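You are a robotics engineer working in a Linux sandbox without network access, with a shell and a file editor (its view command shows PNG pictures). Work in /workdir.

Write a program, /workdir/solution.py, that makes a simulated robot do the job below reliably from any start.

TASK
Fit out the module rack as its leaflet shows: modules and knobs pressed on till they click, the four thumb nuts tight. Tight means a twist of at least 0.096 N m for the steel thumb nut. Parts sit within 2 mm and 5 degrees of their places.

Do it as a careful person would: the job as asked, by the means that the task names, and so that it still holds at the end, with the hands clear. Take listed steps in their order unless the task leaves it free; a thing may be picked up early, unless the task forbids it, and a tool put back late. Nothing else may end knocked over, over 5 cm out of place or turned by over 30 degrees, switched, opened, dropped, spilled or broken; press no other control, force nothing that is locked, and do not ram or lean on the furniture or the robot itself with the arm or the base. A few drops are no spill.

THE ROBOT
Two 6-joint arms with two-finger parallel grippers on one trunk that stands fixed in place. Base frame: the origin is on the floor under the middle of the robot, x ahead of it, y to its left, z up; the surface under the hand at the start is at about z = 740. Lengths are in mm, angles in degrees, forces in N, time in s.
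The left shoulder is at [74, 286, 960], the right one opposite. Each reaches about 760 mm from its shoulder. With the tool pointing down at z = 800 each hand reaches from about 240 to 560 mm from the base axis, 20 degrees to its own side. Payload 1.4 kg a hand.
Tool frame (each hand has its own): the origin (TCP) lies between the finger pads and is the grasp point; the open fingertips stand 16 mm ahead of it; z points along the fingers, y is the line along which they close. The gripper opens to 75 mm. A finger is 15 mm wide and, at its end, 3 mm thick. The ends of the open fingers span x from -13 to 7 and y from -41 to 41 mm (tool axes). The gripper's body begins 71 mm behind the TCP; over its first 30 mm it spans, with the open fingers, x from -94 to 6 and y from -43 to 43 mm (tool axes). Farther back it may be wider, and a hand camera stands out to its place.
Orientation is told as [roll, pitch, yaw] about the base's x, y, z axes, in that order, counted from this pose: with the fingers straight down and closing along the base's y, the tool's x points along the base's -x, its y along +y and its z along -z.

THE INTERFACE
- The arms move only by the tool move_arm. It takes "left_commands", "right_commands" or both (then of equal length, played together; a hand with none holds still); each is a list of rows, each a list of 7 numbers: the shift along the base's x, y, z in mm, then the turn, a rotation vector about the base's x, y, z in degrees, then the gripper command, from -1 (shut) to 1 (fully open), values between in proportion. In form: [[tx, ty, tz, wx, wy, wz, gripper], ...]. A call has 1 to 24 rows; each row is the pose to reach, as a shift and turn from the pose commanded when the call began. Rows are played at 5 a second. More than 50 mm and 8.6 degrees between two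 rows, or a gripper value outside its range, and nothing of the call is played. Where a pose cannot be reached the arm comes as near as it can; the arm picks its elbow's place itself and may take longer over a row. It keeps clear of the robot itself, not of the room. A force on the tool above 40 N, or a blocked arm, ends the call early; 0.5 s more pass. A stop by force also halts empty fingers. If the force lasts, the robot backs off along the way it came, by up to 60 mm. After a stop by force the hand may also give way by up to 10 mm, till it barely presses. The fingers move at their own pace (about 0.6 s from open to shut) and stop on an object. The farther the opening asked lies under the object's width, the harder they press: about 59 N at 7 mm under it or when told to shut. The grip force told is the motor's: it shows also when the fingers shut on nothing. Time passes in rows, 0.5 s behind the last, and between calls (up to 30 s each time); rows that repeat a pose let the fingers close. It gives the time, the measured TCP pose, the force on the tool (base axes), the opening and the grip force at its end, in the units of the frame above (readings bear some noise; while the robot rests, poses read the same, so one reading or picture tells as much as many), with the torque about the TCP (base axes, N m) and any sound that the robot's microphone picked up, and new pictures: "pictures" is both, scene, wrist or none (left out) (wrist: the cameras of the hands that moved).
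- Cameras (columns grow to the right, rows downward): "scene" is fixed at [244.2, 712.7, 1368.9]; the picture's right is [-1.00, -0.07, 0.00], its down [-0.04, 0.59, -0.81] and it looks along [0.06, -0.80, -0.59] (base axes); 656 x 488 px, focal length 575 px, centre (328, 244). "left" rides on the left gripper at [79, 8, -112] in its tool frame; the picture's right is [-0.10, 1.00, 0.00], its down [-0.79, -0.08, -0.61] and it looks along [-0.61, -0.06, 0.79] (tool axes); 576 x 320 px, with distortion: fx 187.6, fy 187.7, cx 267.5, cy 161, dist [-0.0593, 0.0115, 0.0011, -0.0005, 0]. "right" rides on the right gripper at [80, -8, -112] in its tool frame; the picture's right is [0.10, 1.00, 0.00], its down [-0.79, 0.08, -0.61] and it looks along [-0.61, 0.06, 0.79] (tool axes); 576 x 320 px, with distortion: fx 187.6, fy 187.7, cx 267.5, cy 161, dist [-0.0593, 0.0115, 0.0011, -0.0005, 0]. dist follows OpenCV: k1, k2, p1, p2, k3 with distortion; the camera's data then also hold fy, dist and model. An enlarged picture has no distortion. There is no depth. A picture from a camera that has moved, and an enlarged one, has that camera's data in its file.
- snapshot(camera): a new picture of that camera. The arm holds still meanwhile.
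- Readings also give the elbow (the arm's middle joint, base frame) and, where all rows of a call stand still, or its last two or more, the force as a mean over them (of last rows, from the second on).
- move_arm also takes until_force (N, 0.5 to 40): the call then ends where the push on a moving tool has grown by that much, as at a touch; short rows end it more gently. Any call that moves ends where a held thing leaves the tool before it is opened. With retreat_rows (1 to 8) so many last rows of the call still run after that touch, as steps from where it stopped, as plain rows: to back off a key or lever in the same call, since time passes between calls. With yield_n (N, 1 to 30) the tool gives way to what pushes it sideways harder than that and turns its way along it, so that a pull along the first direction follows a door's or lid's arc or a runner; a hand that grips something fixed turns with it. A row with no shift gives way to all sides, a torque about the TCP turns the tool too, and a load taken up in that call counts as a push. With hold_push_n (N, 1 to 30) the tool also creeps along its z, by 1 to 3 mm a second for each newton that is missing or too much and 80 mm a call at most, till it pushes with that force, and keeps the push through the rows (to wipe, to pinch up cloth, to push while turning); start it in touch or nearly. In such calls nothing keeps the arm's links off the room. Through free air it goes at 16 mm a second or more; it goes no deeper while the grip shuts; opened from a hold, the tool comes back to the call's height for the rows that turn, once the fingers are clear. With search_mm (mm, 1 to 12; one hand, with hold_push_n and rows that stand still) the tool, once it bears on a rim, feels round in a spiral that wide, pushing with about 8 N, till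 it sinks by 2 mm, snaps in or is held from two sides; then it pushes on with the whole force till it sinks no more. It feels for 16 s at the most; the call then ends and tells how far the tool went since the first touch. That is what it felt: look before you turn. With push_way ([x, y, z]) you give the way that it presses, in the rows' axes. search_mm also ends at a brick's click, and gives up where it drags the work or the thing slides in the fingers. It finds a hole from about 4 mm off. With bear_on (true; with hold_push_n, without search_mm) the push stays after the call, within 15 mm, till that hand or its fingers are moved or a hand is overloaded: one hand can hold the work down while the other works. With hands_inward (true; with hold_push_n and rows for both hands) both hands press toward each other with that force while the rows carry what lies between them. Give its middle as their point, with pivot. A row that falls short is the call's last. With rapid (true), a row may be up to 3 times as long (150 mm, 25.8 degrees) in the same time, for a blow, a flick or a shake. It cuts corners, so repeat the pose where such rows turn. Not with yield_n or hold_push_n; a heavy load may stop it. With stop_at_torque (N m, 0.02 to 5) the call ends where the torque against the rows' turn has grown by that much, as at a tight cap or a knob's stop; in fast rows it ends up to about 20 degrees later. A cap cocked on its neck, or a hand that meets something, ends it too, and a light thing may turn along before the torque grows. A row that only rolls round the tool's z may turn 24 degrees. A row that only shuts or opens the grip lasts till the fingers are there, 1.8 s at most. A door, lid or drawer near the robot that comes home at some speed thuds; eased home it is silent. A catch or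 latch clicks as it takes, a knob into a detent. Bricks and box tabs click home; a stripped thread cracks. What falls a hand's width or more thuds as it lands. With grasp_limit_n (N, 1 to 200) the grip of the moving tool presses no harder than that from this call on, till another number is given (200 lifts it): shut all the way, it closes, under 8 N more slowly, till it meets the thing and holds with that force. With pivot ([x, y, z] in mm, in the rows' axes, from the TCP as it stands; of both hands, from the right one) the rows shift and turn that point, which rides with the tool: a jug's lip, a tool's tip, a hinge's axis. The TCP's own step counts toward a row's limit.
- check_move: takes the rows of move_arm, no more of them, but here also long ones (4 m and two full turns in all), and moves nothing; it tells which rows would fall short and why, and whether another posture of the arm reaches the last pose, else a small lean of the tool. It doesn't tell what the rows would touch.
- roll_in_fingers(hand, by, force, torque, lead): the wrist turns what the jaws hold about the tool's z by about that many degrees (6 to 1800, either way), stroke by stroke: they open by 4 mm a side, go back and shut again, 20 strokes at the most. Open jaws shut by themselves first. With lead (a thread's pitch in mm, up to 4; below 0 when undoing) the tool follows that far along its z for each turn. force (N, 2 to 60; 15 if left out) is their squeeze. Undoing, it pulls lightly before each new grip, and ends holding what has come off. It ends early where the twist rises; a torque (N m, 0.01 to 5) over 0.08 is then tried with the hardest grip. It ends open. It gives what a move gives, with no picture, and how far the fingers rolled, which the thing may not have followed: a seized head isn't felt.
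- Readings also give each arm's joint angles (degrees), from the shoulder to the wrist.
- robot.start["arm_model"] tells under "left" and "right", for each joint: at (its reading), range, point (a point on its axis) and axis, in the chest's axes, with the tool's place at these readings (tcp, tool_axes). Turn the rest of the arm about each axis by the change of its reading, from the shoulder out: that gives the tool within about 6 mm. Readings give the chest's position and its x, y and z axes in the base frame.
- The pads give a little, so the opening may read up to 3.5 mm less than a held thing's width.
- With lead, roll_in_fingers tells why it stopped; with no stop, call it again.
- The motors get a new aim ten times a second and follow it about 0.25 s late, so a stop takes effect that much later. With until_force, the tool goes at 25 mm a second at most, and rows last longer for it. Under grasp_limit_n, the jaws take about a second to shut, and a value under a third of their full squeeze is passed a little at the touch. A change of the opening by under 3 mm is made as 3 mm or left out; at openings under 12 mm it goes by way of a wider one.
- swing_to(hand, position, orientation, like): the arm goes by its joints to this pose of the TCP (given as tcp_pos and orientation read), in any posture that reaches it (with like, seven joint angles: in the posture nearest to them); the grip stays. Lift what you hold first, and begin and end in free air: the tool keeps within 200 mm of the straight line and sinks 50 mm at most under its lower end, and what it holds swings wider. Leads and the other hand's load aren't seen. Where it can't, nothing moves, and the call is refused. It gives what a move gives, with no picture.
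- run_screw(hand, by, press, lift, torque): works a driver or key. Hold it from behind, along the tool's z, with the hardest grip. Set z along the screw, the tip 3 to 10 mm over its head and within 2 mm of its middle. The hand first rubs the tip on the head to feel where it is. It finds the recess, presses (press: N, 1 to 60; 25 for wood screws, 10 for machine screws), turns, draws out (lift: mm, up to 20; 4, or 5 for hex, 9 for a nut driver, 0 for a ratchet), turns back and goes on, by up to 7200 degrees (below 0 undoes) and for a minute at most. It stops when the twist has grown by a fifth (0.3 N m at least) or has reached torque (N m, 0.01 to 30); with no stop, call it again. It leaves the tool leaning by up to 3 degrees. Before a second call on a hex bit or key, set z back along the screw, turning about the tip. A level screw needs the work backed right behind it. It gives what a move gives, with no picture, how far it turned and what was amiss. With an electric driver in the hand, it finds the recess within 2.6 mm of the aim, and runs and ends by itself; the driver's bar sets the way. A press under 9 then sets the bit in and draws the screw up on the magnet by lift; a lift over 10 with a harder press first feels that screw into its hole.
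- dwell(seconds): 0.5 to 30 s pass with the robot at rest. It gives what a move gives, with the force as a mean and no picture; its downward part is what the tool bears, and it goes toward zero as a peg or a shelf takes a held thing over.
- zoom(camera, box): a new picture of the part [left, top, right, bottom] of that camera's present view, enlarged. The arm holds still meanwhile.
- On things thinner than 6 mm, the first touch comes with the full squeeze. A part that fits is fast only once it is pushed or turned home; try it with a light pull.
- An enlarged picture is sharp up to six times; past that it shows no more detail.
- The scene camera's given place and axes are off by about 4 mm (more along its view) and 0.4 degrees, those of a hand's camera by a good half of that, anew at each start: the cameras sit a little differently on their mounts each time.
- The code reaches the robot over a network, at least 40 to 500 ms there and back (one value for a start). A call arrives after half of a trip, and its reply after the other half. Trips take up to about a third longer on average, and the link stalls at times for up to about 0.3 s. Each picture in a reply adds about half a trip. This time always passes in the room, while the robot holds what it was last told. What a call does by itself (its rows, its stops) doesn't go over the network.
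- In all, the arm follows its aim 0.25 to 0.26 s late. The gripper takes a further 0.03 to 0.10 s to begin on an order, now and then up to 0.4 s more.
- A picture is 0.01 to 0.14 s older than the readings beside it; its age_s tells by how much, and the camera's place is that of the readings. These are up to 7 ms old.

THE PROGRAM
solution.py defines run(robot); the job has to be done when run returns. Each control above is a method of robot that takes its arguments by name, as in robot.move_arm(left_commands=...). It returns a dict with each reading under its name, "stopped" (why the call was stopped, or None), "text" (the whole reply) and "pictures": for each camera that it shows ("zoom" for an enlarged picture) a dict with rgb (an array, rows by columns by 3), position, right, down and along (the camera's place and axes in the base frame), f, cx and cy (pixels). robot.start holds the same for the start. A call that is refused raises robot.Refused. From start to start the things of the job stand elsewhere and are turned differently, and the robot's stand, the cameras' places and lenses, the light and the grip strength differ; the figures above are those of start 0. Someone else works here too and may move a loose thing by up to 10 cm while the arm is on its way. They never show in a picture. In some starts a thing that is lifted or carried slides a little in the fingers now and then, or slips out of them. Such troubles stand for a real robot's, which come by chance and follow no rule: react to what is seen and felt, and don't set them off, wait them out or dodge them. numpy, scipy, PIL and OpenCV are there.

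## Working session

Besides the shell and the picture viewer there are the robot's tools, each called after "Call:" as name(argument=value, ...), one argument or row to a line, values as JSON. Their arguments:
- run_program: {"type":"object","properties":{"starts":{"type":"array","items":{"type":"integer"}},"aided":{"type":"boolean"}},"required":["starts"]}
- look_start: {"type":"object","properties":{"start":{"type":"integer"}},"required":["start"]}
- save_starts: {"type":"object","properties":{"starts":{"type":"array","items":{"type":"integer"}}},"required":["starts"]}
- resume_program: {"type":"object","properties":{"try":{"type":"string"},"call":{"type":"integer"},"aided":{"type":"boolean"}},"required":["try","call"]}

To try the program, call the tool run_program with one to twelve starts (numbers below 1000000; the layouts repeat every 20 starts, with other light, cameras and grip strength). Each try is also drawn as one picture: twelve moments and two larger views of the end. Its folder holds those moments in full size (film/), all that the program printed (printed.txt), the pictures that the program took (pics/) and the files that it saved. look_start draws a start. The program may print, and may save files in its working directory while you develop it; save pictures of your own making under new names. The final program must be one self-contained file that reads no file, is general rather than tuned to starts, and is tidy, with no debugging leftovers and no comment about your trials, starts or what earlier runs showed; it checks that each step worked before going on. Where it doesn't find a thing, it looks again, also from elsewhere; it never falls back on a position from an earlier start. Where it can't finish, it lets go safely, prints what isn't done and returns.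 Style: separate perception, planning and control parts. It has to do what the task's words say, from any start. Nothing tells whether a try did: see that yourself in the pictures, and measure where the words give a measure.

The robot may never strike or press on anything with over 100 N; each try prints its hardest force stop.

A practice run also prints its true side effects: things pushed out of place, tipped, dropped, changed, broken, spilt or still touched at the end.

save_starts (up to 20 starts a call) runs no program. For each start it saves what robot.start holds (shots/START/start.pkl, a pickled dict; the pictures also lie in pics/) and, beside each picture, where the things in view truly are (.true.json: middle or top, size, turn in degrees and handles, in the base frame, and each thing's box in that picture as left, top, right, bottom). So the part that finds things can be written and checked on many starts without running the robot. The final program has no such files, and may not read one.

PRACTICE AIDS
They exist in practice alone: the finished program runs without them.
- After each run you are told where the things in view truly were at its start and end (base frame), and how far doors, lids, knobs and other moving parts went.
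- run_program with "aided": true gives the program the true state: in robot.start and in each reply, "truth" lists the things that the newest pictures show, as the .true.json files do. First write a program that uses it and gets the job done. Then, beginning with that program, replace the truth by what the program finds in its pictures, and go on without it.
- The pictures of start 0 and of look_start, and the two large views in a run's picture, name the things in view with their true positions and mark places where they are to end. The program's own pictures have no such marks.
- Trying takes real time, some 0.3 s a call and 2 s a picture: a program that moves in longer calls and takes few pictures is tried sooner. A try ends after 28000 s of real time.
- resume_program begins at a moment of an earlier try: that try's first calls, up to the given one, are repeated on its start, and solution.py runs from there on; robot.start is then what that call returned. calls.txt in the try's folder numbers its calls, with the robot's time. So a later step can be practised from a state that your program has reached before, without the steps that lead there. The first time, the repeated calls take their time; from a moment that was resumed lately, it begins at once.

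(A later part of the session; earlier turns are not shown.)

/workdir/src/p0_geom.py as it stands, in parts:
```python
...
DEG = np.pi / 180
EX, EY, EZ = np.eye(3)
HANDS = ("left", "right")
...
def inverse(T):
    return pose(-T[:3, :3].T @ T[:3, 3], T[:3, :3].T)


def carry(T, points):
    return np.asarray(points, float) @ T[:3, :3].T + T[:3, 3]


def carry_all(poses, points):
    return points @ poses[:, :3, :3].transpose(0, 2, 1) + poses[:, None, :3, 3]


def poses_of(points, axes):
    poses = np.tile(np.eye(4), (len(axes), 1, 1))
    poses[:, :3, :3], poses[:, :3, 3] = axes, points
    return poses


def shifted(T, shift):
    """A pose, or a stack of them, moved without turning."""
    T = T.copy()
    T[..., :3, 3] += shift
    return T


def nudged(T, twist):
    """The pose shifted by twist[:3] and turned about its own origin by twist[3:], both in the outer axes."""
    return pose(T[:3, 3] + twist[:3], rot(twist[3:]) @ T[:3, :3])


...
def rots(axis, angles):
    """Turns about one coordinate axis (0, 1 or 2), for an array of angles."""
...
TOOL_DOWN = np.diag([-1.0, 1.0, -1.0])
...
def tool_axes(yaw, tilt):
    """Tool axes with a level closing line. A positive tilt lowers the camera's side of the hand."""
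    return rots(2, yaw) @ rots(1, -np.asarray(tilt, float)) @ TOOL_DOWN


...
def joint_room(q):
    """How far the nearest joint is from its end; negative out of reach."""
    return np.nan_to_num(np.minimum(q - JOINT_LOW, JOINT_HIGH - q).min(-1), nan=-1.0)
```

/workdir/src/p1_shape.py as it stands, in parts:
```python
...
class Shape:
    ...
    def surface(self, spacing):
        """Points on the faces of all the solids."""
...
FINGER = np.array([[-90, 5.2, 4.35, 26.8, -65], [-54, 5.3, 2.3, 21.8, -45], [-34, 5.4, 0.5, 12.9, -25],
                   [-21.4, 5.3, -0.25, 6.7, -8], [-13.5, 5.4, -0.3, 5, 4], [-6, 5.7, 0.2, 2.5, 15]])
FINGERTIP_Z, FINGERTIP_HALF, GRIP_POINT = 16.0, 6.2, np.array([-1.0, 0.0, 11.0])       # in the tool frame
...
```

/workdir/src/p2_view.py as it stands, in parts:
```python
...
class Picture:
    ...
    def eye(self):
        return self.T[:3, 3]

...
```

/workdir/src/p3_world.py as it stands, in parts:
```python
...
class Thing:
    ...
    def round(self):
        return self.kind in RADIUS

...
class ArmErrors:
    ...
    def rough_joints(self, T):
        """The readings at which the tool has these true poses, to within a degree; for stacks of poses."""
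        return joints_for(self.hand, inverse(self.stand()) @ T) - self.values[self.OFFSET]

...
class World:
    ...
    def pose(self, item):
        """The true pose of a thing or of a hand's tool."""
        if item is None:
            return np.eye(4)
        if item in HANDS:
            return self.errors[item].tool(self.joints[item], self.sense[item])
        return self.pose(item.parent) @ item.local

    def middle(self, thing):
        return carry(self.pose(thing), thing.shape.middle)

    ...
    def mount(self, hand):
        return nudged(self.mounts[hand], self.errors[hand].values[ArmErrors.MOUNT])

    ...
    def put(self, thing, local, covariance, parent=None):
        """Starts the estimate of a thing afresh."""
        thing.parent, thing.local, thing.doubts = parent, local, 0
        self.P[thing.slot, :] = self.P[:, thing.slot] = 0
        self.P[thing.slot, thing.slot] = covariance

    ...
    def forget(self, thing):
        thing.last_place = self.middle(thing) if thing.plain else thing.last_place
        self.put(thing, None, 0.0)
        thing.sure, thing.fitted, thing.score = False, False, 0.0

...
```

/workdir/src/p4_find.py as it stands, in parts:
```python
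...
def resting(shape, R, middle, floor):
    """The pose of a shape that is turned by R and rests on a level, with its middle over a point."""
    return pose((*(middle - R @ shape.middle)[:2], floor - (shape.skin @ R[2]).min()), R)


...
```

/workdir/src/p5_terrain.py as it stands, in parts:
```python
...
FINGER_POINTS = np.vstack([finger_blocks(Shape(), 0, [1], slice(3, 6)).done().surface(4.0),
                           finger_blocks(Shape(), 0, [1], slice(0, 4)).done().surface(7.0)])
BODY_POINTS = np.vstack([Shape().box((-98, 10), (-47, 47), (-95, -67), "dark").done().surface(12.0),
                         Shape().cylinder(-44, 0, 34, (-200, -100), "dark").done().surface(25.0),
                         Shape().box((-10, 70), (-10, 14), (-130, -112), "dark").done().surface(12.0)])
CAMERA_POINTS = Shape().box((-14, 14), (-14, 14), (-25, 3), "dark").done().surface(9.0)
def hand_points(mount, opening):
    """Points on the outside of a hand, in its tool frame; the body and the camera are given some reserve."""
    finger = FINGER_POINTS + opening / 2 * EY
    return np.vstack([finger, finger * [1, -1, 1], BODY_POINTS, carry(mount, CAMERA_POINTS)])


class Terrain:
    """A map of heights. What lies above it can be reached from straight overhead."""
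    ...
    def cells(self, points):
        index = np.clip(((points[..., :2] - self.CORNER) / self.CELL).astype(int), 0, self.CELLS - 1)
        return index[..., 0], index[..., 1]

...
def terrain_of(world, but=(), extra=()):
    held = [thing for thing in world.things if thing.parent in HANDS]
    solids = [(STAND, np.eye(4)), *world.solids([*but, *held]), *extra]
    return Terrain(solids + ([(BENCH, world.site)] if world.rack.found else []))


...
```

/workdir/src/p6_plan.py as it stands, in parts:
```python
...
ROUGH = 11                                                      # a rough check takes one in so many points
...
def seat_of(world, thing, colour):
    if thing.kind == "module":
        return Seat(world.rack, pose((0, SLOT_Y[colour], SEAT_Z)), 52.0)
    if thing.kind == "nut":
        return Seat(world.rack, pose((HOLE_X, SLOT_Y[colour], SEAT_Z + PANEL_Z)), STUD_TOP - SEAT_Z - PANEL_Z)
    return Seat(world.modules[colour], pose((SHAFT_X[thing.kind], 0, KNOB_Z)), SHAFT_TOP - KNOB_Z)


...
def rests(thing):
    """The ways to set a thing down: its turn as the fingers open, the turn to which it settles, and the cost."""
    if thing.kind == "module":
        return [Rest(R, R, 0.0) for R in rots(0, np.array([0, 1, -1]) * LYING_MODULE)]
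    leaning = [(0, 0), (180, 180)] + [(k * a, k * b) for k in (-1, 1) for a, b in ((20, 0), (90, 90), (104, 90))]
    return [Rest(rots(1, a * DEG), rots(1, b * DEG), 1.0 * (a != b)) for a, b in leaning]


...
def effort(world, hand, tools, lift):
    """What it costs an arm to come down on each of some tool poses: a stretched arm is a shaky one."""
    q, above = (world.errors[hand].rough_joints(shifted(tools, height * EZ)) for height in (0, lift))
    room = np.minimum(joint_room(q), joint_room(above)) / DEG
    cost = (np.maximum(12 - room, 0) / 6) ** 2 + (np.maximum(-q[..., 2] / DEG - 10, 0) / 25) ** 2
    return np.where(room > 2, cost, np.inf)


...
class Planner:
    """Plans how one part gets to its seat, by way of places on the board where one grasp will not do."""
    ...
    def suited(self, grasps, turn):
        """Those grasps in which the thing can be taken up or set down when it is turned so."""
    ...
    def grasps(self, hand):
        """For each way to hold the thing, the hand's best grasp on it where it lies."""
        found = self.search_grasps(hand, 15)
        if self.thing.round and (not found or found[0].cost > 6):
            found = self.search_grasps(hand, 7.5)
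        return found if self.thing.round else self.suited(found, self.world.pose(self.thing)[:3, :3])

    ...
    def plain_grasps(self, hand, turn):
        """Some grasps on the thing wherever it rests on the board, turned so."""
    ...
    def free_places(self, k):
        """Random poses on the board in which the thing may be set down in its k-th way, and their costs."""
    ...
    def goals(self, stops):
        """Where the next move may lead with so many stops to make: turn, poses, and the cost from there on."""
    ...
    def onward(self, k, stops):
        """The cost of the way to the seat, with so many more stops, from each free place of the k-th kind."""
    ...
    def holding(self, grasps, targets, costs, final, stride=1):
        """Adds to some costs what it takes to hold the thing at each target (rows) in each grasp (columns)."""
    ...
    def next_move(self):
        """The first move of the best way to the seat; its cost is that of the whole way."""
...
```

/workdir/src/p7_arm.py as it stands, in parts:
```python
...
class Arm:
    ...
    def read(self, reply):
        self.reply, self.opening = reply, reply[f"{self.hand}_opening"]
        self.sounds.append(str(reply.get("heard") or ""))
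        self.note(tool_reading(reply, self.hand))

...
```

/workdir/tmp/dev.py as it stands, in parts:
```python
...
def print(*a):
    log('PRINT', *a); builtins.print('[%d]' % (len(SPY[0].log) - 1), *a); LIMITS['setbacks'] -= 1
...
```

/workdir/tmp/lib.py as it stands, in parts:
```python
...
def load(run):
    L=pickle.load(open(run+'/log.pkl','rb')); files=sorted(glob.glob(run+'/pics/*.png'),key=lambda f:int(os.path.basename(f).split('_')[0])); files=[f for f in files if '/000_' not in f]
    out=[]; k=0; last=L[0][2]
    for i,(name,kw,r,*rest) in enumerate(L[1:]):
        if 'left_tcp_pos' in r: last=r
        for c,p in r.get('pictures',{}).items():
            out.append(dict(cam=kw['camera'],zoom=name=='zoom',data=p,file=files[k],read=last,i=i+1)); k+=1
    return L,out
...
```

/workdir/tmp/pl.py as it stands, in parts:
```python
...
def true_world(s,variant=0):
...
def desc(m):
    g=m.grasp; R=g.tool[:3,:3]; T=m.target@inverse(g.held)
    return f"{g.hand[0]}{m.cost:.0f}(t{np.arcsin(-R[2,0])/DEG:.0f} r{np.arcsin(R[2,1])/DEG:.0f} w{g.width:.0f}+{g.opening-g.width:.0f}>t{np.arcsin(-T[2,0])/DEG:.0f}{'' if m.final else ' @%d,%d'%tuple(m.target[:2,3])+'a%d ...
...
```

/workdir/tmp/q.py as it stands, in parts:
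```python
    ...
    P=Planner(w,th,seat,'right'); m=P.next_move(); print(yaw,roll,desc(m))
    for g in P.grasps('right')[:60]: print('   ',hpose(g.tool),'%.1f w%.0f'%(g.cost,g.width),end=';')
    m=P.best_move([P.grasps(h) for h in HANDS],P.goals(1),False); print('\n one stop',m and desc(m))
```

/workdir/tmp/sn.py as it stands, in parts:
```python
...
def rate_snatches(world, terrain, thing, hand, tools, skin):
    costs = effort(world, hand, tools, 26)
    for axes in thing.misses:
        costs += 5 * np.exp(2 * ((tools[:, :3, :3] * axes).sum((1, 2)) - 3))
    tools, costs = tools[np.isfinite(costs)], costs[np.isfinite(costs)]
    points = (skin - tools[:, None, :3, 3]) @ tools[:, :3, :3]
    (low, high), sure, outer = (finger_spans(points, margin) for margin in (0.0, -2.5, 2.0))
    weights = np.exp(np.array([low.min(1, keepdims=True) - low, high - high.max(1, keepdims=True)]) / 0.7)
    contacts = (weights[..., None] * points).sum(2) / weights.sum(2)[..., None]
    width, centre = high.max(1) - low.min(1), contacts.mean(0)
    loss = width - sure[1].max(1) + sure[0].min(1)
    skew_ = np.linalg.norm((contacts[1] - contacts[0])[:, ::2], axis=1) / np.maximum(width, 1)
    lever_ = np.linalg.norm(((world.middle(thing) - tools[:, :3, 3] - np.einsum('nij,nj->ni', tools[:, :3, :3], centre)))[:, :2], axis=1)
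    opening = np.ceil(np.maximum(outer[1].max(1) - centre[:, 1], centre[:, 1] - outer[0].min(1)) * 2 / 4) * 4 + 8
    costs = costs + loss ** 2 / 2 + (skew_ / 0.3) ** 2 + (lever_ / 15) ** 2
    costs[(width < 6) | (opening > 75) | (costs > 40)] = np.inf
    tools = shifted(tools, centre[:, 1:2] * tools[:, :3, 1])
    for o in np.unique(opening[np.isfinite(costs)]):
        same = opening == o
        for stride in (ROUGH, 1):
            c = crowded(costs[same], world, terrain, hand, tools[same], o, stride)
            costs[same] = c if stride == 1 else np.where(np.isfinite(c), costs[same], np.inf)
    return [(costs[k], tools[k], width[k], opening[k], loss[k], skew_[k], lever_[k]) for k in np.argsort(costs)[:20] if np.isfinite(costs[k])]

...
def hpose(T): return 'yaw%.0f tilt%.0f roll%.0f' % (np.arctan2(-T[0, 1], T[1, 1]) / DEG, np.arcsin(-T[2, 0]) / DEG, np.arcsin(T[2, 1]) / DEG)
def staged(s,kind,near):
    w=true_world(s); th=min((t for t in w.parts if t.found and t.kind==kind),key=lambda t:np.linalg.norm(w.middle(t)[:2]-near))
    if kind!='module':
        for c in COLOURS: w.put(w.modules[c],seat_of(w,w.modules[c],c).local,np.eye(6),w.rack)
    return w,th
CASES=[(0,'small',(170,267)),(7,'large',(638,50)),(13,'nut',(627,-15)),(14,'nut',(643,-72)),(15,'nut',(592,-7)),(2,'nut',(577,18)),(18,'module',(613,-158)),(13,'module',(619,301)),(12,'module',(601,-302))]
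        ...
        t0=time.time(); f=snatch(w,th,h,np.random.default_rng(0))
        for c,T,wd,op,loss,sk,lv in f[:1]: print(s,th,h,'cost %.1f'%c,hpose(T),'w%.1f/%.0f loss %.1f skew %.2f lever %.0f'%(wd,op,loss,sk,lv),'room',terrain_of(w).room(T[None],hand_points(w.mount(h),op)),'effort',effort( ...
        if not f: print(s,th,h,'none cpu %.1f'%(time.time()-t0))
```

```bash
cd /workdir; export OPENBLAS_NUM_THREADS=1; ls runs/026 | head; python3 - <<'E'
import json,glob
for s in (13,14,7,0,15,2):
    seen={}
    for f in glob.glob(f'/workdir/shots/{s}/pics/*.true.json'):
        for t in json.load(open(f))['things']: seen[(t['name'],tuple(t['centre']))]=t
    for t in seen.values():
        c=t['centre']
        if ('nut' in t['name'] or 'knob' in t['name']) and (c[0]>570 or c[0]<220): print(s,{k:v for k,v in t.items() if k not in('box',)})
E
python3 tmp/sn.py
```

```text
13 {'name': 'steel thumb nut', 'centre': [627.0, -15.0, 749.0], 'size': [19.0, 19.0, 13.0], 'yaw': 89.0, 'tilt': 90, 'foot_top_z': [738.0, 761.0]}
14 {'name': 'steel thumb nut', 'centre': [643.0, -72.0, 746.0], 'size': [19.0, 19.0, 13.0], 'yaw': 41.0, 'tilt': 180, 'foot_top_z': [740.0, 753.0]}
7 {'name': 'large blue knob', 'centre': [638.0, 50.0, 751.0], 'size': [22.0, 22.0, 17.0], 'yaw': 95.0, 'tilt': 90, 'foot_top_z': [737.0, 764.0]}
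0 {'name': 'small red knob', 'centre': [214.0, 119.0, 758.0], 'size': [16.0, 16.0, 17.0], 'yaw': 132.0, 'tilt': 0, 'foot_top_z': [750.0, 767.0]}
0 {'name': 'small green knob', 'centre': [170.0, 267.0, 748.0], 'size': [16.0, 16.0, 17.0], 'yaw': 85.0, 'tilt': 90, 'foot_top_z': [738.0, 758.0]}
15 {'name': 'steel thumb nut', 'centre': [592.0, -7.0, 746.0], 'size': [19.0, 19.0, 13.0], 'yaw': -136.0, 'tilt': 180, 'foot_top_z': [740.0, 753.0]}
15 {'name': 'small green knob', 'centre': [216.0, 199.0, 748.0], 'size': [16.0, 16.0, 17.0], 'yaw': -88.0, 'tilt': 90, 'foot_top_z': [736.0, 759.0]}
2 {'name': 'steel thumb nut', 'centre': [577.0, 18.0, 749.0], 'size': [19.0, 19.0, 13.0], 'yaw': -90.0, 'tilt': 90, 'foot_top_z': [736.0, 763.0]}
0 green small knob left cost 1.5 yaw-2 tilt-25 roll-2 w15.9/28 loss 0.5 skew 0.08 lever 3 room [4.5] effort [0.] cpu 1.8
0 green small knob right cost 9.1 yaw-13 tilt-16 roll16 w17.0/28 loss 1.0 skew 0.22 lever 2 room [2.5] effort [2.24] cpu 0.7
7 blue large knob left cost 4.3 yaw-35 tilt39 roll-15 w26.6/36 loss 1.6 skew 0.02 lever 1 room [4.5] effort [1.75] cpu 1.2
7 blue large knob right none cpu 0.3
13 thumb nut left none cpu 0.3
13 thumb nut right none cpu 0.3
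14 thumb nut left none cpu 0.5
14 thumb nut right cost 1.2 yaw28 tilt51 roll0 w18.3/28 loss 0.0 skew 0.00 lever 0 room [4.5] effort [0.01] cpu 0.8
15 thumb nut left cost 3.2 yaw-87 tilt50 roll4 w18.6/28 loss 0.5 skew 0.01 lever 0 room [4.5] effort [1.85] cpu 0.8
15 thumb nut right cost 2.4 yaw85 tilt53 roll-3 w18.5/28 loss 0.6 skew 0.01 lever 1 room [4.5] effort [1.22] cpu 0.7
2 thumb nut left cost 5.2 yaw1 tilt25 roll-5 w18.3/28 loss 1.7 skew 0.02 lever 0 room [4.5] effort [2.59] cpu 0.9
2 thumb nut right cost 1.2 yaw39 tilt49 roll13 w20.3/32 loss 0.1 skew 0.02 lever 1 room [4.5] effort [0.] cpu 0.9
18 red module left cost 37.9 yaw-95 tilt21 roll44 w36.8/52 loss 7.8 skew 0.03 lever 19 room [2.5] effort [3.05] cpu 0.5
18 red module right cost 1.3 yaw89 tilt36 roll-17 w51.0/72 loss 1.1 skew 0.05 lever 7 room [7.] effort [0.13] cpu 1.9
13 green module left cost 3.7 yaw-49 tilt16 roll32 w39.2/60 loss 1.1 skew 0.11 lever 24 room [7.] effort [0.] cpu 2.3
13 green module right none cpu 0.0
12 red module left none cpu 0.3
12 red module right cost 0.9 yaw-14 tilt50 roll-4 w47.2/72 loss 0.2 skew 0.02 lever 11 room [7.] effort [0.] cpu 2.1ls: cannot access 'runs/026': No such file or directory
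```

```bash
cd /workdir; export OPENBLAS_NUM_THREADS=1; cat > tmp/sn2.py <<'E'
exec(open('/workdir/tmp/sn.py').read().split("if __name__=='__main__':\n  for s,kind")[0])
for full in (1,0):
    w,th=staged(13,'nut',(627,-15))
    if not full:
        for m in w.modules.values(): w.forget(m)
    terrain=terrain_of(w,[th]); rng=np.random.default_rng(0); n=200000
    axes = rots(2, rng.uniform(0, 2 * np.pi, n)) @ rots(1, np.arccos(rng.uniform(np.cos(70*DEG), 1, n))) @ rots(2, rng.uniform(0, 2 * np.pi, n)) @ TOOL_DOWN
    tools=poses_of(w.middle(th)+[0,0,4]-axes@GRIP_POINT,axes)
    for h in HANDS:
        c=effort(w,h,tools,26); ok=np.isfinite(c); T=tools[ok]; c=c[ok]
        pts=hand_points(w.mount(h),30); pts=pts[pts[:,2]<-5]
        room=terrain.room(T,pts[::5]); T,c=T[room>0],c[room>0]; room=terrain.room(T,pts)
        print(full,h,ok.sum(),[(m,int((room>=m).sum())) for m in Terrain.MARGINS])
        for k in np.argsort(c-room)[:6]: print('    ',hpose(T[k]),'%.1f'%c[k],room[k])
E
python3 tmp/sn2.py; ls -d runs/02* | grep -v _start; ls /workdir
```

```text
1 left 23679 [(1.0, 0), (2.5, 0), (4.5, 0), (7.0, 0), (10.0, 0)]
1 right 27047 [(1.0, 10), (2.5, 10), (4.5, 0), (7.0, 0), (10.0, 0)]
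     yaw28 tilt30 roll36 2.6 2.5
     yaw22 tilt29 roll31 2.6 2.5
     yaw24 tilt30 roll28 3.1 2.5
     yaw28 tilt31 roll31 3.4 2.5
     yaw24 tilt32 roll33 1.4 0.0
     yaw24 tilt33 roll30 1.4 0.0
0 left 23679 [(1.0, 0), (2.5, 0), (4.5, 0), (7.0, 0), (10.0, 0)]
     yaw-8 tilt31 roll-21 2.5 0.0
     yaw-12 tilt33 roll-20 2.6 0.0
     yaw-13 tilt33 roll-20 2.7 0.0
     yaw-13 tilt35 roll-15 2.8 0.0
     yaw-12 tilt34 roll-16 3.0 0.0
     yaw-13 tilt35 roll-13 3.1 0.0
0 right 27047 [(1.0, 12), (2.5, 10), (4.5, 0), (7.0, 0), (10.0, 0)]
     yaw28 tilt30 roll36 2.6 2.5
     yaw22 tilt29 roll31 2.6 2.5
     yaw24 tilt30 roll28 3.1 2.5
     yaw28 tilt31 roll31 3.4 2.5
     yaw29 tilt31 roll42 1.1 0.0
     yaw27 tilt29 roll44 1.3 0.0
build.sh
old
pics
runs
shots
solution.py
src
src_bak1
src_bak2
src_bak3
src_old
src_old2
start0
tmp
```

```bash
cd /workdir; export OPENBLAS_NUM_THREADS=1; ls shots/13/pics; ls pics | head; python3 - <<'E'
import json,glob
seen={}
for f in glob.glob(f'/workdir/shots/13/pics/*.true.json'):
    for t in json.load(open(f))['things']: seen[(t['name'],tuple(t['centre']))]=t
for t in seen.values():
    if not any(k in t['name'] for k in ('knob','module','nut')) or 'rack' in t['name']: print({k:v for k,v in t.items() if k not in('box',)})
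E
cat > tmp/sn3.py <<'E'
exec(open('/workdir/tmp/sn.py').read().split("if __name__=='__main__':\n  for s,kind")[0])
w,th=staged(13,'nut',(627,-15))
terrain=terrain_of(w,[th]); h='right'
for yaw in (0,15,30,45):
  for tilt in (15,20,25,30,35,40,45):
    axes=tool_axes(yaw*DEG,tilt*DEG); T=pose(w.middle(th)+[0,0,2]-axes@GRIP_POINT,axes)
    out=[]
    f=FINGER_POINTS+14*EY
    for name,pts in (('finger',np.vstack([f,f*[1,-1,1]])),('body',BODY_POINTS),('cam',carry(w.mount(h),CAMERA_POINTS))):
        p=carry(T,pts); d=terrain.grown[0][terrain.cells(p)]-p[:,2]; k=d.argmax(); out.append(f'{name} {d.max():.0f}@{p[k].round().astype(int)}')
    print(yaw,tilt,'room %.0f'%(joint_room(w.errors[h].rough_joints(T))/DEG),(w.errors[h].rough_joints(T)/DEG).round(),*out)
E
python3 tmp/sn3.py
```

```text
000_left.json
000_left.png
000_left.true.json
000_right.json
000_right.png
000_right.true.json
000_scene.json
000_scene.png
000_scene.true.json
0 15 room -57 [27. nan nan nan -7. 26.] finger -5@[622  -1 745] body -32@[560  -1 860] cam -1@[513 -36 836]
0 20 room -57 [28. nan nan nan -9. 26.] finger -5@[622  -1 745] body -7@[518  -9 842] cam -2@[513 -35 838]
0 25 room -57 [ 28.  nan  nan  nan -12.  26.] finger -5@[623  -1 745] body -2@[521  -1 837] cam 2@[497  -9 814]
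0 30 room -57 [ 29.  nan  nan  nan -14.  26.] finger -4@[618  -1 754] body 8@[514  -9 828] cam 13@[492  -9 803]
0 35 room -57 [ 30.  nan  nan  nan -16.  25.] finger 6@[578   3 810] body 11@[517  -9 824] cam 25@[488  -9 791]
0 40 room 18 [ 30.  74. -48.  27. -19.  24.] finger 18@[580   2 798] body 22@[488  -1 806] cam 37@[485  -9 778]
0 45 room 31 [ 31.  70. -35.  15. -21.  23.] finger 25@[578   2 791] body 40@[490  -1 788] cam 50@[483  -9 766]
15 15 room -57 [27. nan nan nan -3. 11.] finger 5@[618  -2 745] body -20@[710 -41 851] cam -0@[512 -39 836]
15 20 room -57 [27. nan nan nan -4. 11.] finger 5@[618   0 745] body -5@[579  21 821] cam 4@[514 -53 832]
15 25 room -57 [27. nan nan nan -5. 11.] finger 3@[618  -1 747] body 3@[517 -55 832] cam 7@[488 -46 821]
15 30 room -57 [28. nan nan nan -6. 11.] finger 11@[580  12 805] body 8@[520 -54 828] cam 23@[489 -46 805]
15 35 room 10 [ 28.  78. -56.  34.  -7.  11.] finger 20@[580  10 796] body 18@[514 -56 818] cam 35@[485 -47 793]
15 40 room 27 [ 28.  70. -39.  19.  -9.  10.] finger 26@[580   4 790] body 21@[518 -55 814] cam 50@[488 -46 778]
15 45 room 38 [ 29.  66. -28.   7. -10.  10.] finger 32@[580   1 783] body 34@[487 -46 794] cam 62@[486 -46 766]
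30 15 room -57 [27. nan nan nan  1. -3.] finger 5@[615  -5 745] body -8@[577  10 823] cam -20@[522 -68 836]
30 20 room -57 [27. nan nan nan  1. -3.] finger 5@[616  -5 745] body -5@[577  -3 821] cam -10@[516 -71 825]
30 25 room -57 [26. nan nan nan  1. -3.] finger 8@[579   1 808] body -1@[566   4 817] cam 1@[511 -74 814]
30 30 room -57 [26. nan nan nan  2. -3.] finger 16@[578  -1 799] body 15@[561   1 813] cam 13@[507 -77 803]
30 35 room 12 [ 26.  77. -54.  32.   2.  -3.] finger 26@[580  -3 790] body 19@[557  -1 809] cam 25@[503 -79 791]
30 40 room 29 [ 26.  70. -37.  18.   2.  -3.] finger 32@[580  -5 784] body 24@[553  -4 804] cam 30@[502 -79 785]
30 45 room 40 [ 26.  66. -26.   6.   3.  -3.] finger 35@[578  -6 780] body 28@[505 -78 788] cam 36@[500 -80 780]
45 15 room -57 [ 27.  nan  nan  nan   5. -18.] finger 5@[613  -9 745] body -8@[572  -4 823] cam -43@[550 -80 858]
45 20 room -57 [ 26.  nan  nan  nan   6. -18.] finger 5@[613  -8 745] body -5@[568  -8 821] cam -75@[535 -98 825]
45 25 room -57 [ 26.  nan  nan  nan   8. -18.] finger 14@[579 -11 802] body -1@[563 -12 817] cam -64@[ 530 -102  814]
45 30 room -57 [ 25.  nan  nan  nan  10. -17.] finger 19@[578 -13 796] body 3@[576 -33 813] cam -53@[ 527 -106  803]
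45 35 room 5 [ 25.  80. -61.  38.  12. -17.] finger 26@[578 -16 790] body 7@[572 -36 809] cam -41@[ 524 -109  791]
45 40 room 24 [ 24.  72. -42.  22.  13. -16.] finger 32@[579 -17 784] body 12@[569 -40 804] cam -28@[ 522 -111  778]
45 45 room 36 [ 24.  67. -30.  10.  15. -16.] finger 35@[577 -19 780] body 17@[566 -43 798] cam -16@[ 521 -112  766]
```

Call:
look_start(
  start=13,
)

```text
clock: 0.0
left_tcp_pos: [297.1, 148.4, 990.7]
left_orientation: [-0.5, 0.1, -0.3]
left_contact_force: [-0.6, 0.3, 0.0]
left_moment: [0.01, 0.01, -0.01]
left_opening: 74.9
left_grip_force: 0.1
left_joint angles: [28.1, 10.2, 0.0, 91.0, 78.6, 89.5, 27.8]
left_elbow: [118.9, 269.0, 1219.9]
right_tcp_pos: [298.3, -147.1, 990.8]
right_orientation: [0.6, -0.1, 0.3]
right_contact_force: [0.8, -0.3, 0.2]
right_moment: [-0.01, 0.0, 0.04]
right_opening: 74.9
right_grip_force: 0.1
right_joint angles: [28.2, 10.4, 0.0, 90.7, 78.5, 89.5, 27.9]
right_elbow: [120.2, -268.1, 1220.1]
chest position: [-0.1, 0.1, 959.9]
chest axes: [[1.0, 0.0004, 0.0], [-0.0004, 1.0, 0.0], [0.0, 0.0, 1.0]]
pictures: runs/027_start13/pics/000_scene.png, runs/027_start13/pics/000_right.png, runs/027_start13/pics/000_left.png
```

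View /workdir/runs/027_start13/pics/000_scene.png

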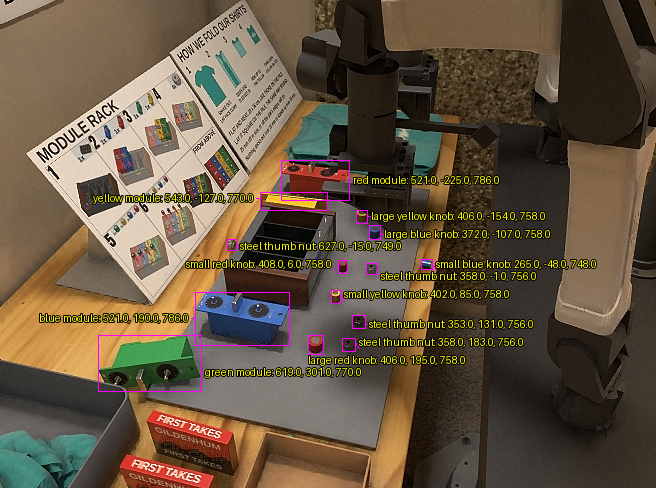

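```bash
cd /workdir; export OPENBLAS_NUM_THREADS=1; cat > tmp/sn4.py <<'E'
exec(open('/workdir/tmp/sn.py').read().split("if __name__=='__main__':\n  for s,kind")[0])
def overlap(self, poses, points):
    placed = carry_all(poses, points)
    cells = self.cells(placed)
    return sum(np.sqrt((grown[cells] >= placed[..., 2]).mean(1)) * weight for grown, weight in zip(self.grown, (100, 20, 8)))
Terrain.overlap = overlap

def finger_reach(points, margin):
    x, y, z = np.moveaxis(points, -1, 0)
    covered = (z < FINGERTIP_Z + 1.5 * margin) & (x < FINGER[-1, 1] + margin) & (x > np.interp(z, FINGER[:, 4], FINGER[:, 0]) - margin)
    return np.where(covered, [-y, y], -99.0)

class Snatching:
    def __init__(self, world, thing, hand):
        self.world, self.thing, self.hand, self.terrain = world, thing, hand, terrain_of(world)
        self.skin = carry(world.pose(thing), thing.shape.surface(2.0 if thing.round else 4.0))
        self.rng = np.random.default_rng(len(thing.misses))

    def first_guesses(self, count=12000):
        shape, uniform = self.thing.shape, self.rng.uniform
        axes = rots(2, uniform(-np.pi, np.pi, count)) @ rots(1, np.arccos(uniform(0.45, 1, count))) @ rots(2, uniform(-np.pi, np.pi, count)) @ TOOL_DOWN
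        anchors = shape.middle + uniform(-1, 1, (count, 3)) * np.minimum(0.3 * (shape.high - shape.low), 30)
        tools = poses_of(carry(self.world.pose(self.thing), anchors) - axes @ GRIP_POINT, axes)
        costs = effort(self.world, self.hand, tools, 26)
        tools, costs = tools[np.isfinite(costs)], costs[np.isfinite(costs)]
        costs += self.terrain.overlap(tools, hand_points(self.world.mount(self.hand), 30 if self.thing.round else 70)[::ROUGH])
        return tools[np.argsort(costs)[:800]]

    def rated(self, tools):
        world, hand = self.world, self.hand
        points = (self.skin - tools[:, None, :3, 3]) @ tools[:, :3, :3]
        inner, reach, outer = (finger_reach(points, margin) for margin in (-2.5, 0.0, 2.0))
        weights = np.exp((reach - reach.max(2, keepdims=True)) / 0.7)
        contacts = (weights[..., None] * points).sum(2) / weights.sum(2)[..., None]
        widths, centres = reach.max(2).sum(0), contacts.mean(0)
        openings = 4 * np.ceil(np.abs(outer.max(2) + [centres[:, 1], -centres[:, 1]]).max(0) / 2) + 8
        middles = np.einsum("nij,nj->ni", tools[:, :3, :3], centres) + tools[:, :3, 3]
        tools = shifted(tools, centres[:, 1:2] * tools[:, :3, 1])
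        loss=widths - inner.max(2).sum(0); sk=np.linalg.norm((contacts[1] - contacts[0])[:, ::2], axis=1) / np.maximum(widths, 1); lv=np.linalg.norm((middles - world.middle(self.thing))[:, :2], axis=1)
        costs = effort(world, hand, tools, 26) + np.minimum(loss,8) ** 2 / 2 + (sk / 0.3) ** 2 + (lv / 15) ** 2
        costs[(widths < 6) | (openings > 75)] = np.inf
        for opening in np.unique(openings[np.isfinite(costs)]):
            same = (openings == opening) & np.isfinite(costs)
            costs[same] += self.terrain.overlap(tools[same], hand_points(world.mount(hand), opening))
        return [(costs[k], tools[k], widths[k], openings[k], loss[k], sk[k], lv[k]) for k in np.argsort(costs)[:30] if np.isfinite(costs[k])]

    def search(self):
        found = self.rated(self.first_guesses())
        for scale in np.geomspace(3, 0.7, 10):
            tools = [nudged(f[1], scale * self.rng.normal(0, np.repeat([0.8, 2 * DEG], 3))) for f in found for _ in range(12)]
            found = sorted(found + self.rated(np.array(tools)), key=lambda f: f[0])[:30] if found else []
        return found
if __name__=='__main__':
  for s,kind,near in CASES:
    w,th=staged(s,kind,near)
    if s==18: T=w.pose(th); w.put(th,pose(w.middle(th),rots(2,np.pi))@pose(-w.middle(th))@T,np.eye(6))
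    for h in HANDS:
        t0=time.time(); f=Snatching(w,th,h).search()
        for c,T,wd,op,loss,sk,lv in f[:1]: print(s,th,h,'cost %.1f'%c,hpose(T),'w%.1f/%.0f loss %.1f skew %.2f lever %.0f'%(wd,op,loss,sk,lv),'room',terrain_of(w).room(T[None],hand_points(w.mount(h),op)),'effort',effort(w,h,T[None],26),'cpu %.1f'%(time.time()-t0))
        if not f: print(s,th,h,'none cpu %.1f'%(time.time()-t0))
E
python3 tmp/sn4.py
```

```text
0 green small knob left cost 0.1 yaw-3 tilt-21 roll4 w15.7/28 loss 0.4 skew 0.03 lever 3 room [4.5] effort [0.] cpu 1.3
0 green small knob right cost 1.7 yaw-5 tilt-11 roll24 w15.5/24 loss 0.4 skew 0.01 lever 2 room [2.5] effort [0.87] cpu 0.8
7 blue large knob left cost 1.7 yaw-37 tilt41 roll-25 w26.6/36 loss 0.4 skew 0.03 lever 0 room [2.5] effort [1.2] cpu 1.4
7 blue large knob right cost 21.1 yaw84 tilt56 roll-12 w19.3/32 loss 1.3 skew 0.06 lever 2 room [0.] effort [4.14] cpu 1.0
13 thumb nut left cost 22.1 yaw16 tilt16 roll-34 w19.1/32 loss 2.6 skew 0.03 lever 3 room [0.] effort [3.32] cpu 0.8
13 thumb nut right cost 2.9 yaw27 tilt35 roll24 w20.5/32 loss 0.9 skew 0.01 lever 2 room [2.5] effort [2.24] cpu 0.8
14 thumb nut left cost 15.1 yaw2 tilt46 roll-16 w16.6/28 loss 1.4 skew 0.02 lever 2 room [0.] effort [3.64] cpu 0.9
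14 thumb nut right cost 0.0 yaw23 tilt52 roll-0 w18.3/28 loss 0.0 skew 0.01 lever 0 room [4.5] effort [0.01] cpu 0.9
15 thumb nut left cost 1.5 yaw-87 tilt54 roll7 w18.8/28 loss 0.5 skew 0.01 lever 0 room [2.5] effort [0.88] cpu 1.1
15 thumb nut right cost 1.3 yaw85 tilt54 roll-2 w18.5/28 loss 0.3 skew 0.01 lever 1 room [4.5] effort [1.24] cpu 0.8
2 thumb nut left cost 2.5 yaw10 tilt18 roll-18 w19.0/28 loss 0.7 skew 0.02 lever 1 room [2.5] effort [1.67] cpu 1.2
2 thumb nut right cost 0.0 yaw37 tilt47 roll16 w20.2/32 loss 0.0 skew 0.02 lever 1 room [4.5] effort [0.] cpu 0.9
18 red module left cost 23.0 yaw-88 tilt18 roll45 w36.6/56 loss 5.3 skew 0.05 lever 18 room [0.] effort [3.37] cpu 1.9
18 red module right cost 0.5 yaw-90 tilt-12 roll21 w51.6/68 loss 0.6 skew 0.05 lever 7 room [4.5] effort [0.04] cpu 1.9
13 green module left cost 3.0 yaw-116 tilt-17 roll48 w41.4/56 loss 0.7 skew 0.01 lever 25 room [4.5] effort [0.] cpu 2.2
13 green module right none cpu 0.0
12 red module left none cpu 0.3
12 red module right cost 0.3 yaw-15 tilt54 roll-4 w47.3/72 loss 0.2 skew 0.03 lever 8 room [4.5] effort [0.] cpu 1.8
```

```bash
cd /workdir; export OPENBLAS_NUM_THREADS=1; cat > tmp/q2.py <<'E'
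exec(open('/workdir/tmp/sn.py').read().split("if __name__=='__main__':\n  for s,kind")[0])
w=true_world(19)
th=w.modules['red']; seat=seat_of(w,th,'red')
R=rots(2,180*DEG)@rots(0,-88*DEG)
w.put(th,resting(th.shape,R,carry(w.site,[2,-262.5,0]),750),np.eye(6))
P=Planner(w,th,seat,'right'); m=P.next_move(); print(desc(m), m.target.round(2))
k=[i for i,r in enumerate(P.rests) if r.turn[2]@m.target[2,:3]>0.99][0]
T=P.free_places(k)[0]; i=np.abs(T-m.target).sum((1,2)).argmin(); print('onward',P.onward(k,1)[i], np.sort(P.onward(k,1))[:10], len(T))
rest=P.rests[k]
for hand in HANDS:
    plain=P.plain_grasps(hand,rest.settled)
    for turn,targets,costs in P.goals(1):
        g=P.suited(plain,turn)
        if not g: continue
        for stride in (ROUGH,1):
            ahead=P.holding(g,targets,costs[:,None],False,stride).min(0)+[x.cost for x in g]
            c=P.holding(g,T[i:i+1],ahead,False,stride)[0]
            print(hand,stride,[(hpose(T[i]@inverse(x.held)),'w%.0f'%x.width,round(a,1),round(b,1)) for x,a,b in zip(g,ahead,c)])
w.put(th,m.target,np.eye(6)); P=Planner(w,th,seat,'right')
for g in P.grasps('right'): print(hpose(g.tool),'%.1f w%.0f'%(g.cost,g.width),end='; ')
E
python3 tmp/q2.py | cut -c1-1500
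```

```text
r20(t2 r-0 w8+13>t2 @463,-307a88) [[  -1.      0.      0.03  463.2 ]
 [  -0.03   -0.03   -1.   -307.35]
 [   0.     -1.      0.03  768.38]
 [   0.      0.      0.      1.  ]]
onward 12.106480865712964 [11.63 11.63 11.63 11.63 11.63 11.63 11.63 11.63 11.63 11.63] 250
left 11 [('yaw-88 tilt-35 roll-0', 'w8', np.float64(10.3), np.float64(inf)), ('yaw-88 tilt-43 roll-0', 'w8', np.float64(9.8), np.float64(inf)), ('yaw-88 tilt-51 roll-0', 'w8', np.float64(9.4), np.float64(inf)), ('yaw92 tilt43 roll0', 'w8', np.float64(11.0), np.float64(inf)), ('yaw92 tilt50 roll0', 'w8', np.float64(10.2), np.float64(inf)), ('yaw92 tilt35 roll0', 'w8', np.float64(11.7), np.float64(inf))]
left 1 [('yaw-88 tilt-35 roll-0', 'w8', np.float64(10.3), np.float64(inf)), ('yaw-88 tilt-43 roll-0', 'w8', np.float64(9.8), np.float64(inf)), ('yaw-88 tilt-51 roll-0', 'w8', np.float64(9.4), np.float64(inf)), ('yaw92 tilt43 roll0', 'w8', np.float64(11.0), np.float64(inf)), ('yaw92 tilt50 roll0', 'w8', np.float64(10.5), np.float64(inf)), ('yaw92 tilt35 roll0', 'w8', np.float64(11.7), np.float64(inf))]
right 11 [('yaw92 tilt50 roll0', 'w8', np.float64(10.2), np.float64(inf)), ('yaw-88 tilt-51 roll-0', 'w8', np.float64(9.4), np.float64(inf)), ('yaw-88 tilt-35 roll-0', 'w8', np.float64(10.4), np.float64(12.1)), ('yaw92 tilt43 roll0', 'w8', np.float64(10.8), np.float64(inf))]
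right 1 [('yaw92 tilt50 roll0', 'w8', np.float64(10.4), np.float64(inf)), ('yaw-88 tilt-51 roll-0', 'w8', np.float64(9.4), np.float64(inf)), ('yaw-88 tilt-35 roll-0', 'w8', np.float64(10.4), np.float64(inf)), ('yaw92 tilt43 roll0', 'w8', np.float64(11.0), np.float64(inf))]
yaw-88 tilt2 roll-0 2.0 w8; yaw2 tilt7 roll-2 3.0 w53; yaw2 tilt15 roll-2 3.1 w53; yaw2 tilt15 roll-2 3.1 w53; yaw2 tilt-0 roll-2 3.1 w53; yaw2 tilt22 roll-2 3.2 w53; yaw2 tilt22 roll-2 3.2 w53; yaw2 tilt30 roll-2 3.4 w53; yaw2 tilt30 roll-2 3.4 w53; yaw-88 tilt2 roll-0 3.5 w8; yaw2 tilt37 roll-2 3.7 w53; yaw2 tilt45 roll-2 4.1 w53; yaw2 tilt7 roll-2 4.1 w53; yaw2 tilt15 roll-2 4.2 w53; yaw2 tilt-0 roll-2 4.2 w53; yaw2 tilt22 roll-2 4.3 w53; yaw2 tilt-7 roll-2 4.3 w53; yaw2 tilt7 roll-2 4.5 w53; yaw2 tilt30 roll-2 4.5 w53; yaw2 tilt15 roll-2 4.6 w53; yaw2 tilt15 roll-2 4.6 w53; yaw2 tilt-0 roll-2 4.6 w53; yaw2 tilt52 roll-2 4.6 w53; yaw2 tilt22 roll-2 4.7 w53; yaw2 tilt22 roll-2 4.7 w53; yaw2 tilt37 roll-2 4.9 w53; yaw2 tilt-15 roll-2 4.9 w53; yaw2 tilt30 roll-2 4.9 w53; yaw2 tilt30 roll-2 4.9 w53; yaw2 tilt37 roll-2 5.2 w53; yaw2 tilt45 roll-2 5.3 w53; yaw2 tilt45 roll-2 5.6 w53; yaw2 tilt7 roll-2 5.6 w53; yaw2 tilt15 roll-2 5.7 w53; yaw2 tilt-0 roll-2 5.7 w53; yaw2 tilt52 roll-2 5.8 w53; yaw2 tilt22 roll-2 5.8 w53; yaw2 tilt-7 roll-2 5.8 w53; yaw2 tilt30 roll-2 6.0 w53; yaw2 tilt52 roll-2 6.1 w53; yaw2 tilt37 roll-2 6.4 w53; yaw2 tilt-15 roll-2 6.4 w53; yaw2 tilt45 roll-2 6.8 w53; yaw2 tilt52 roll-2 7.3 w53; 
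```

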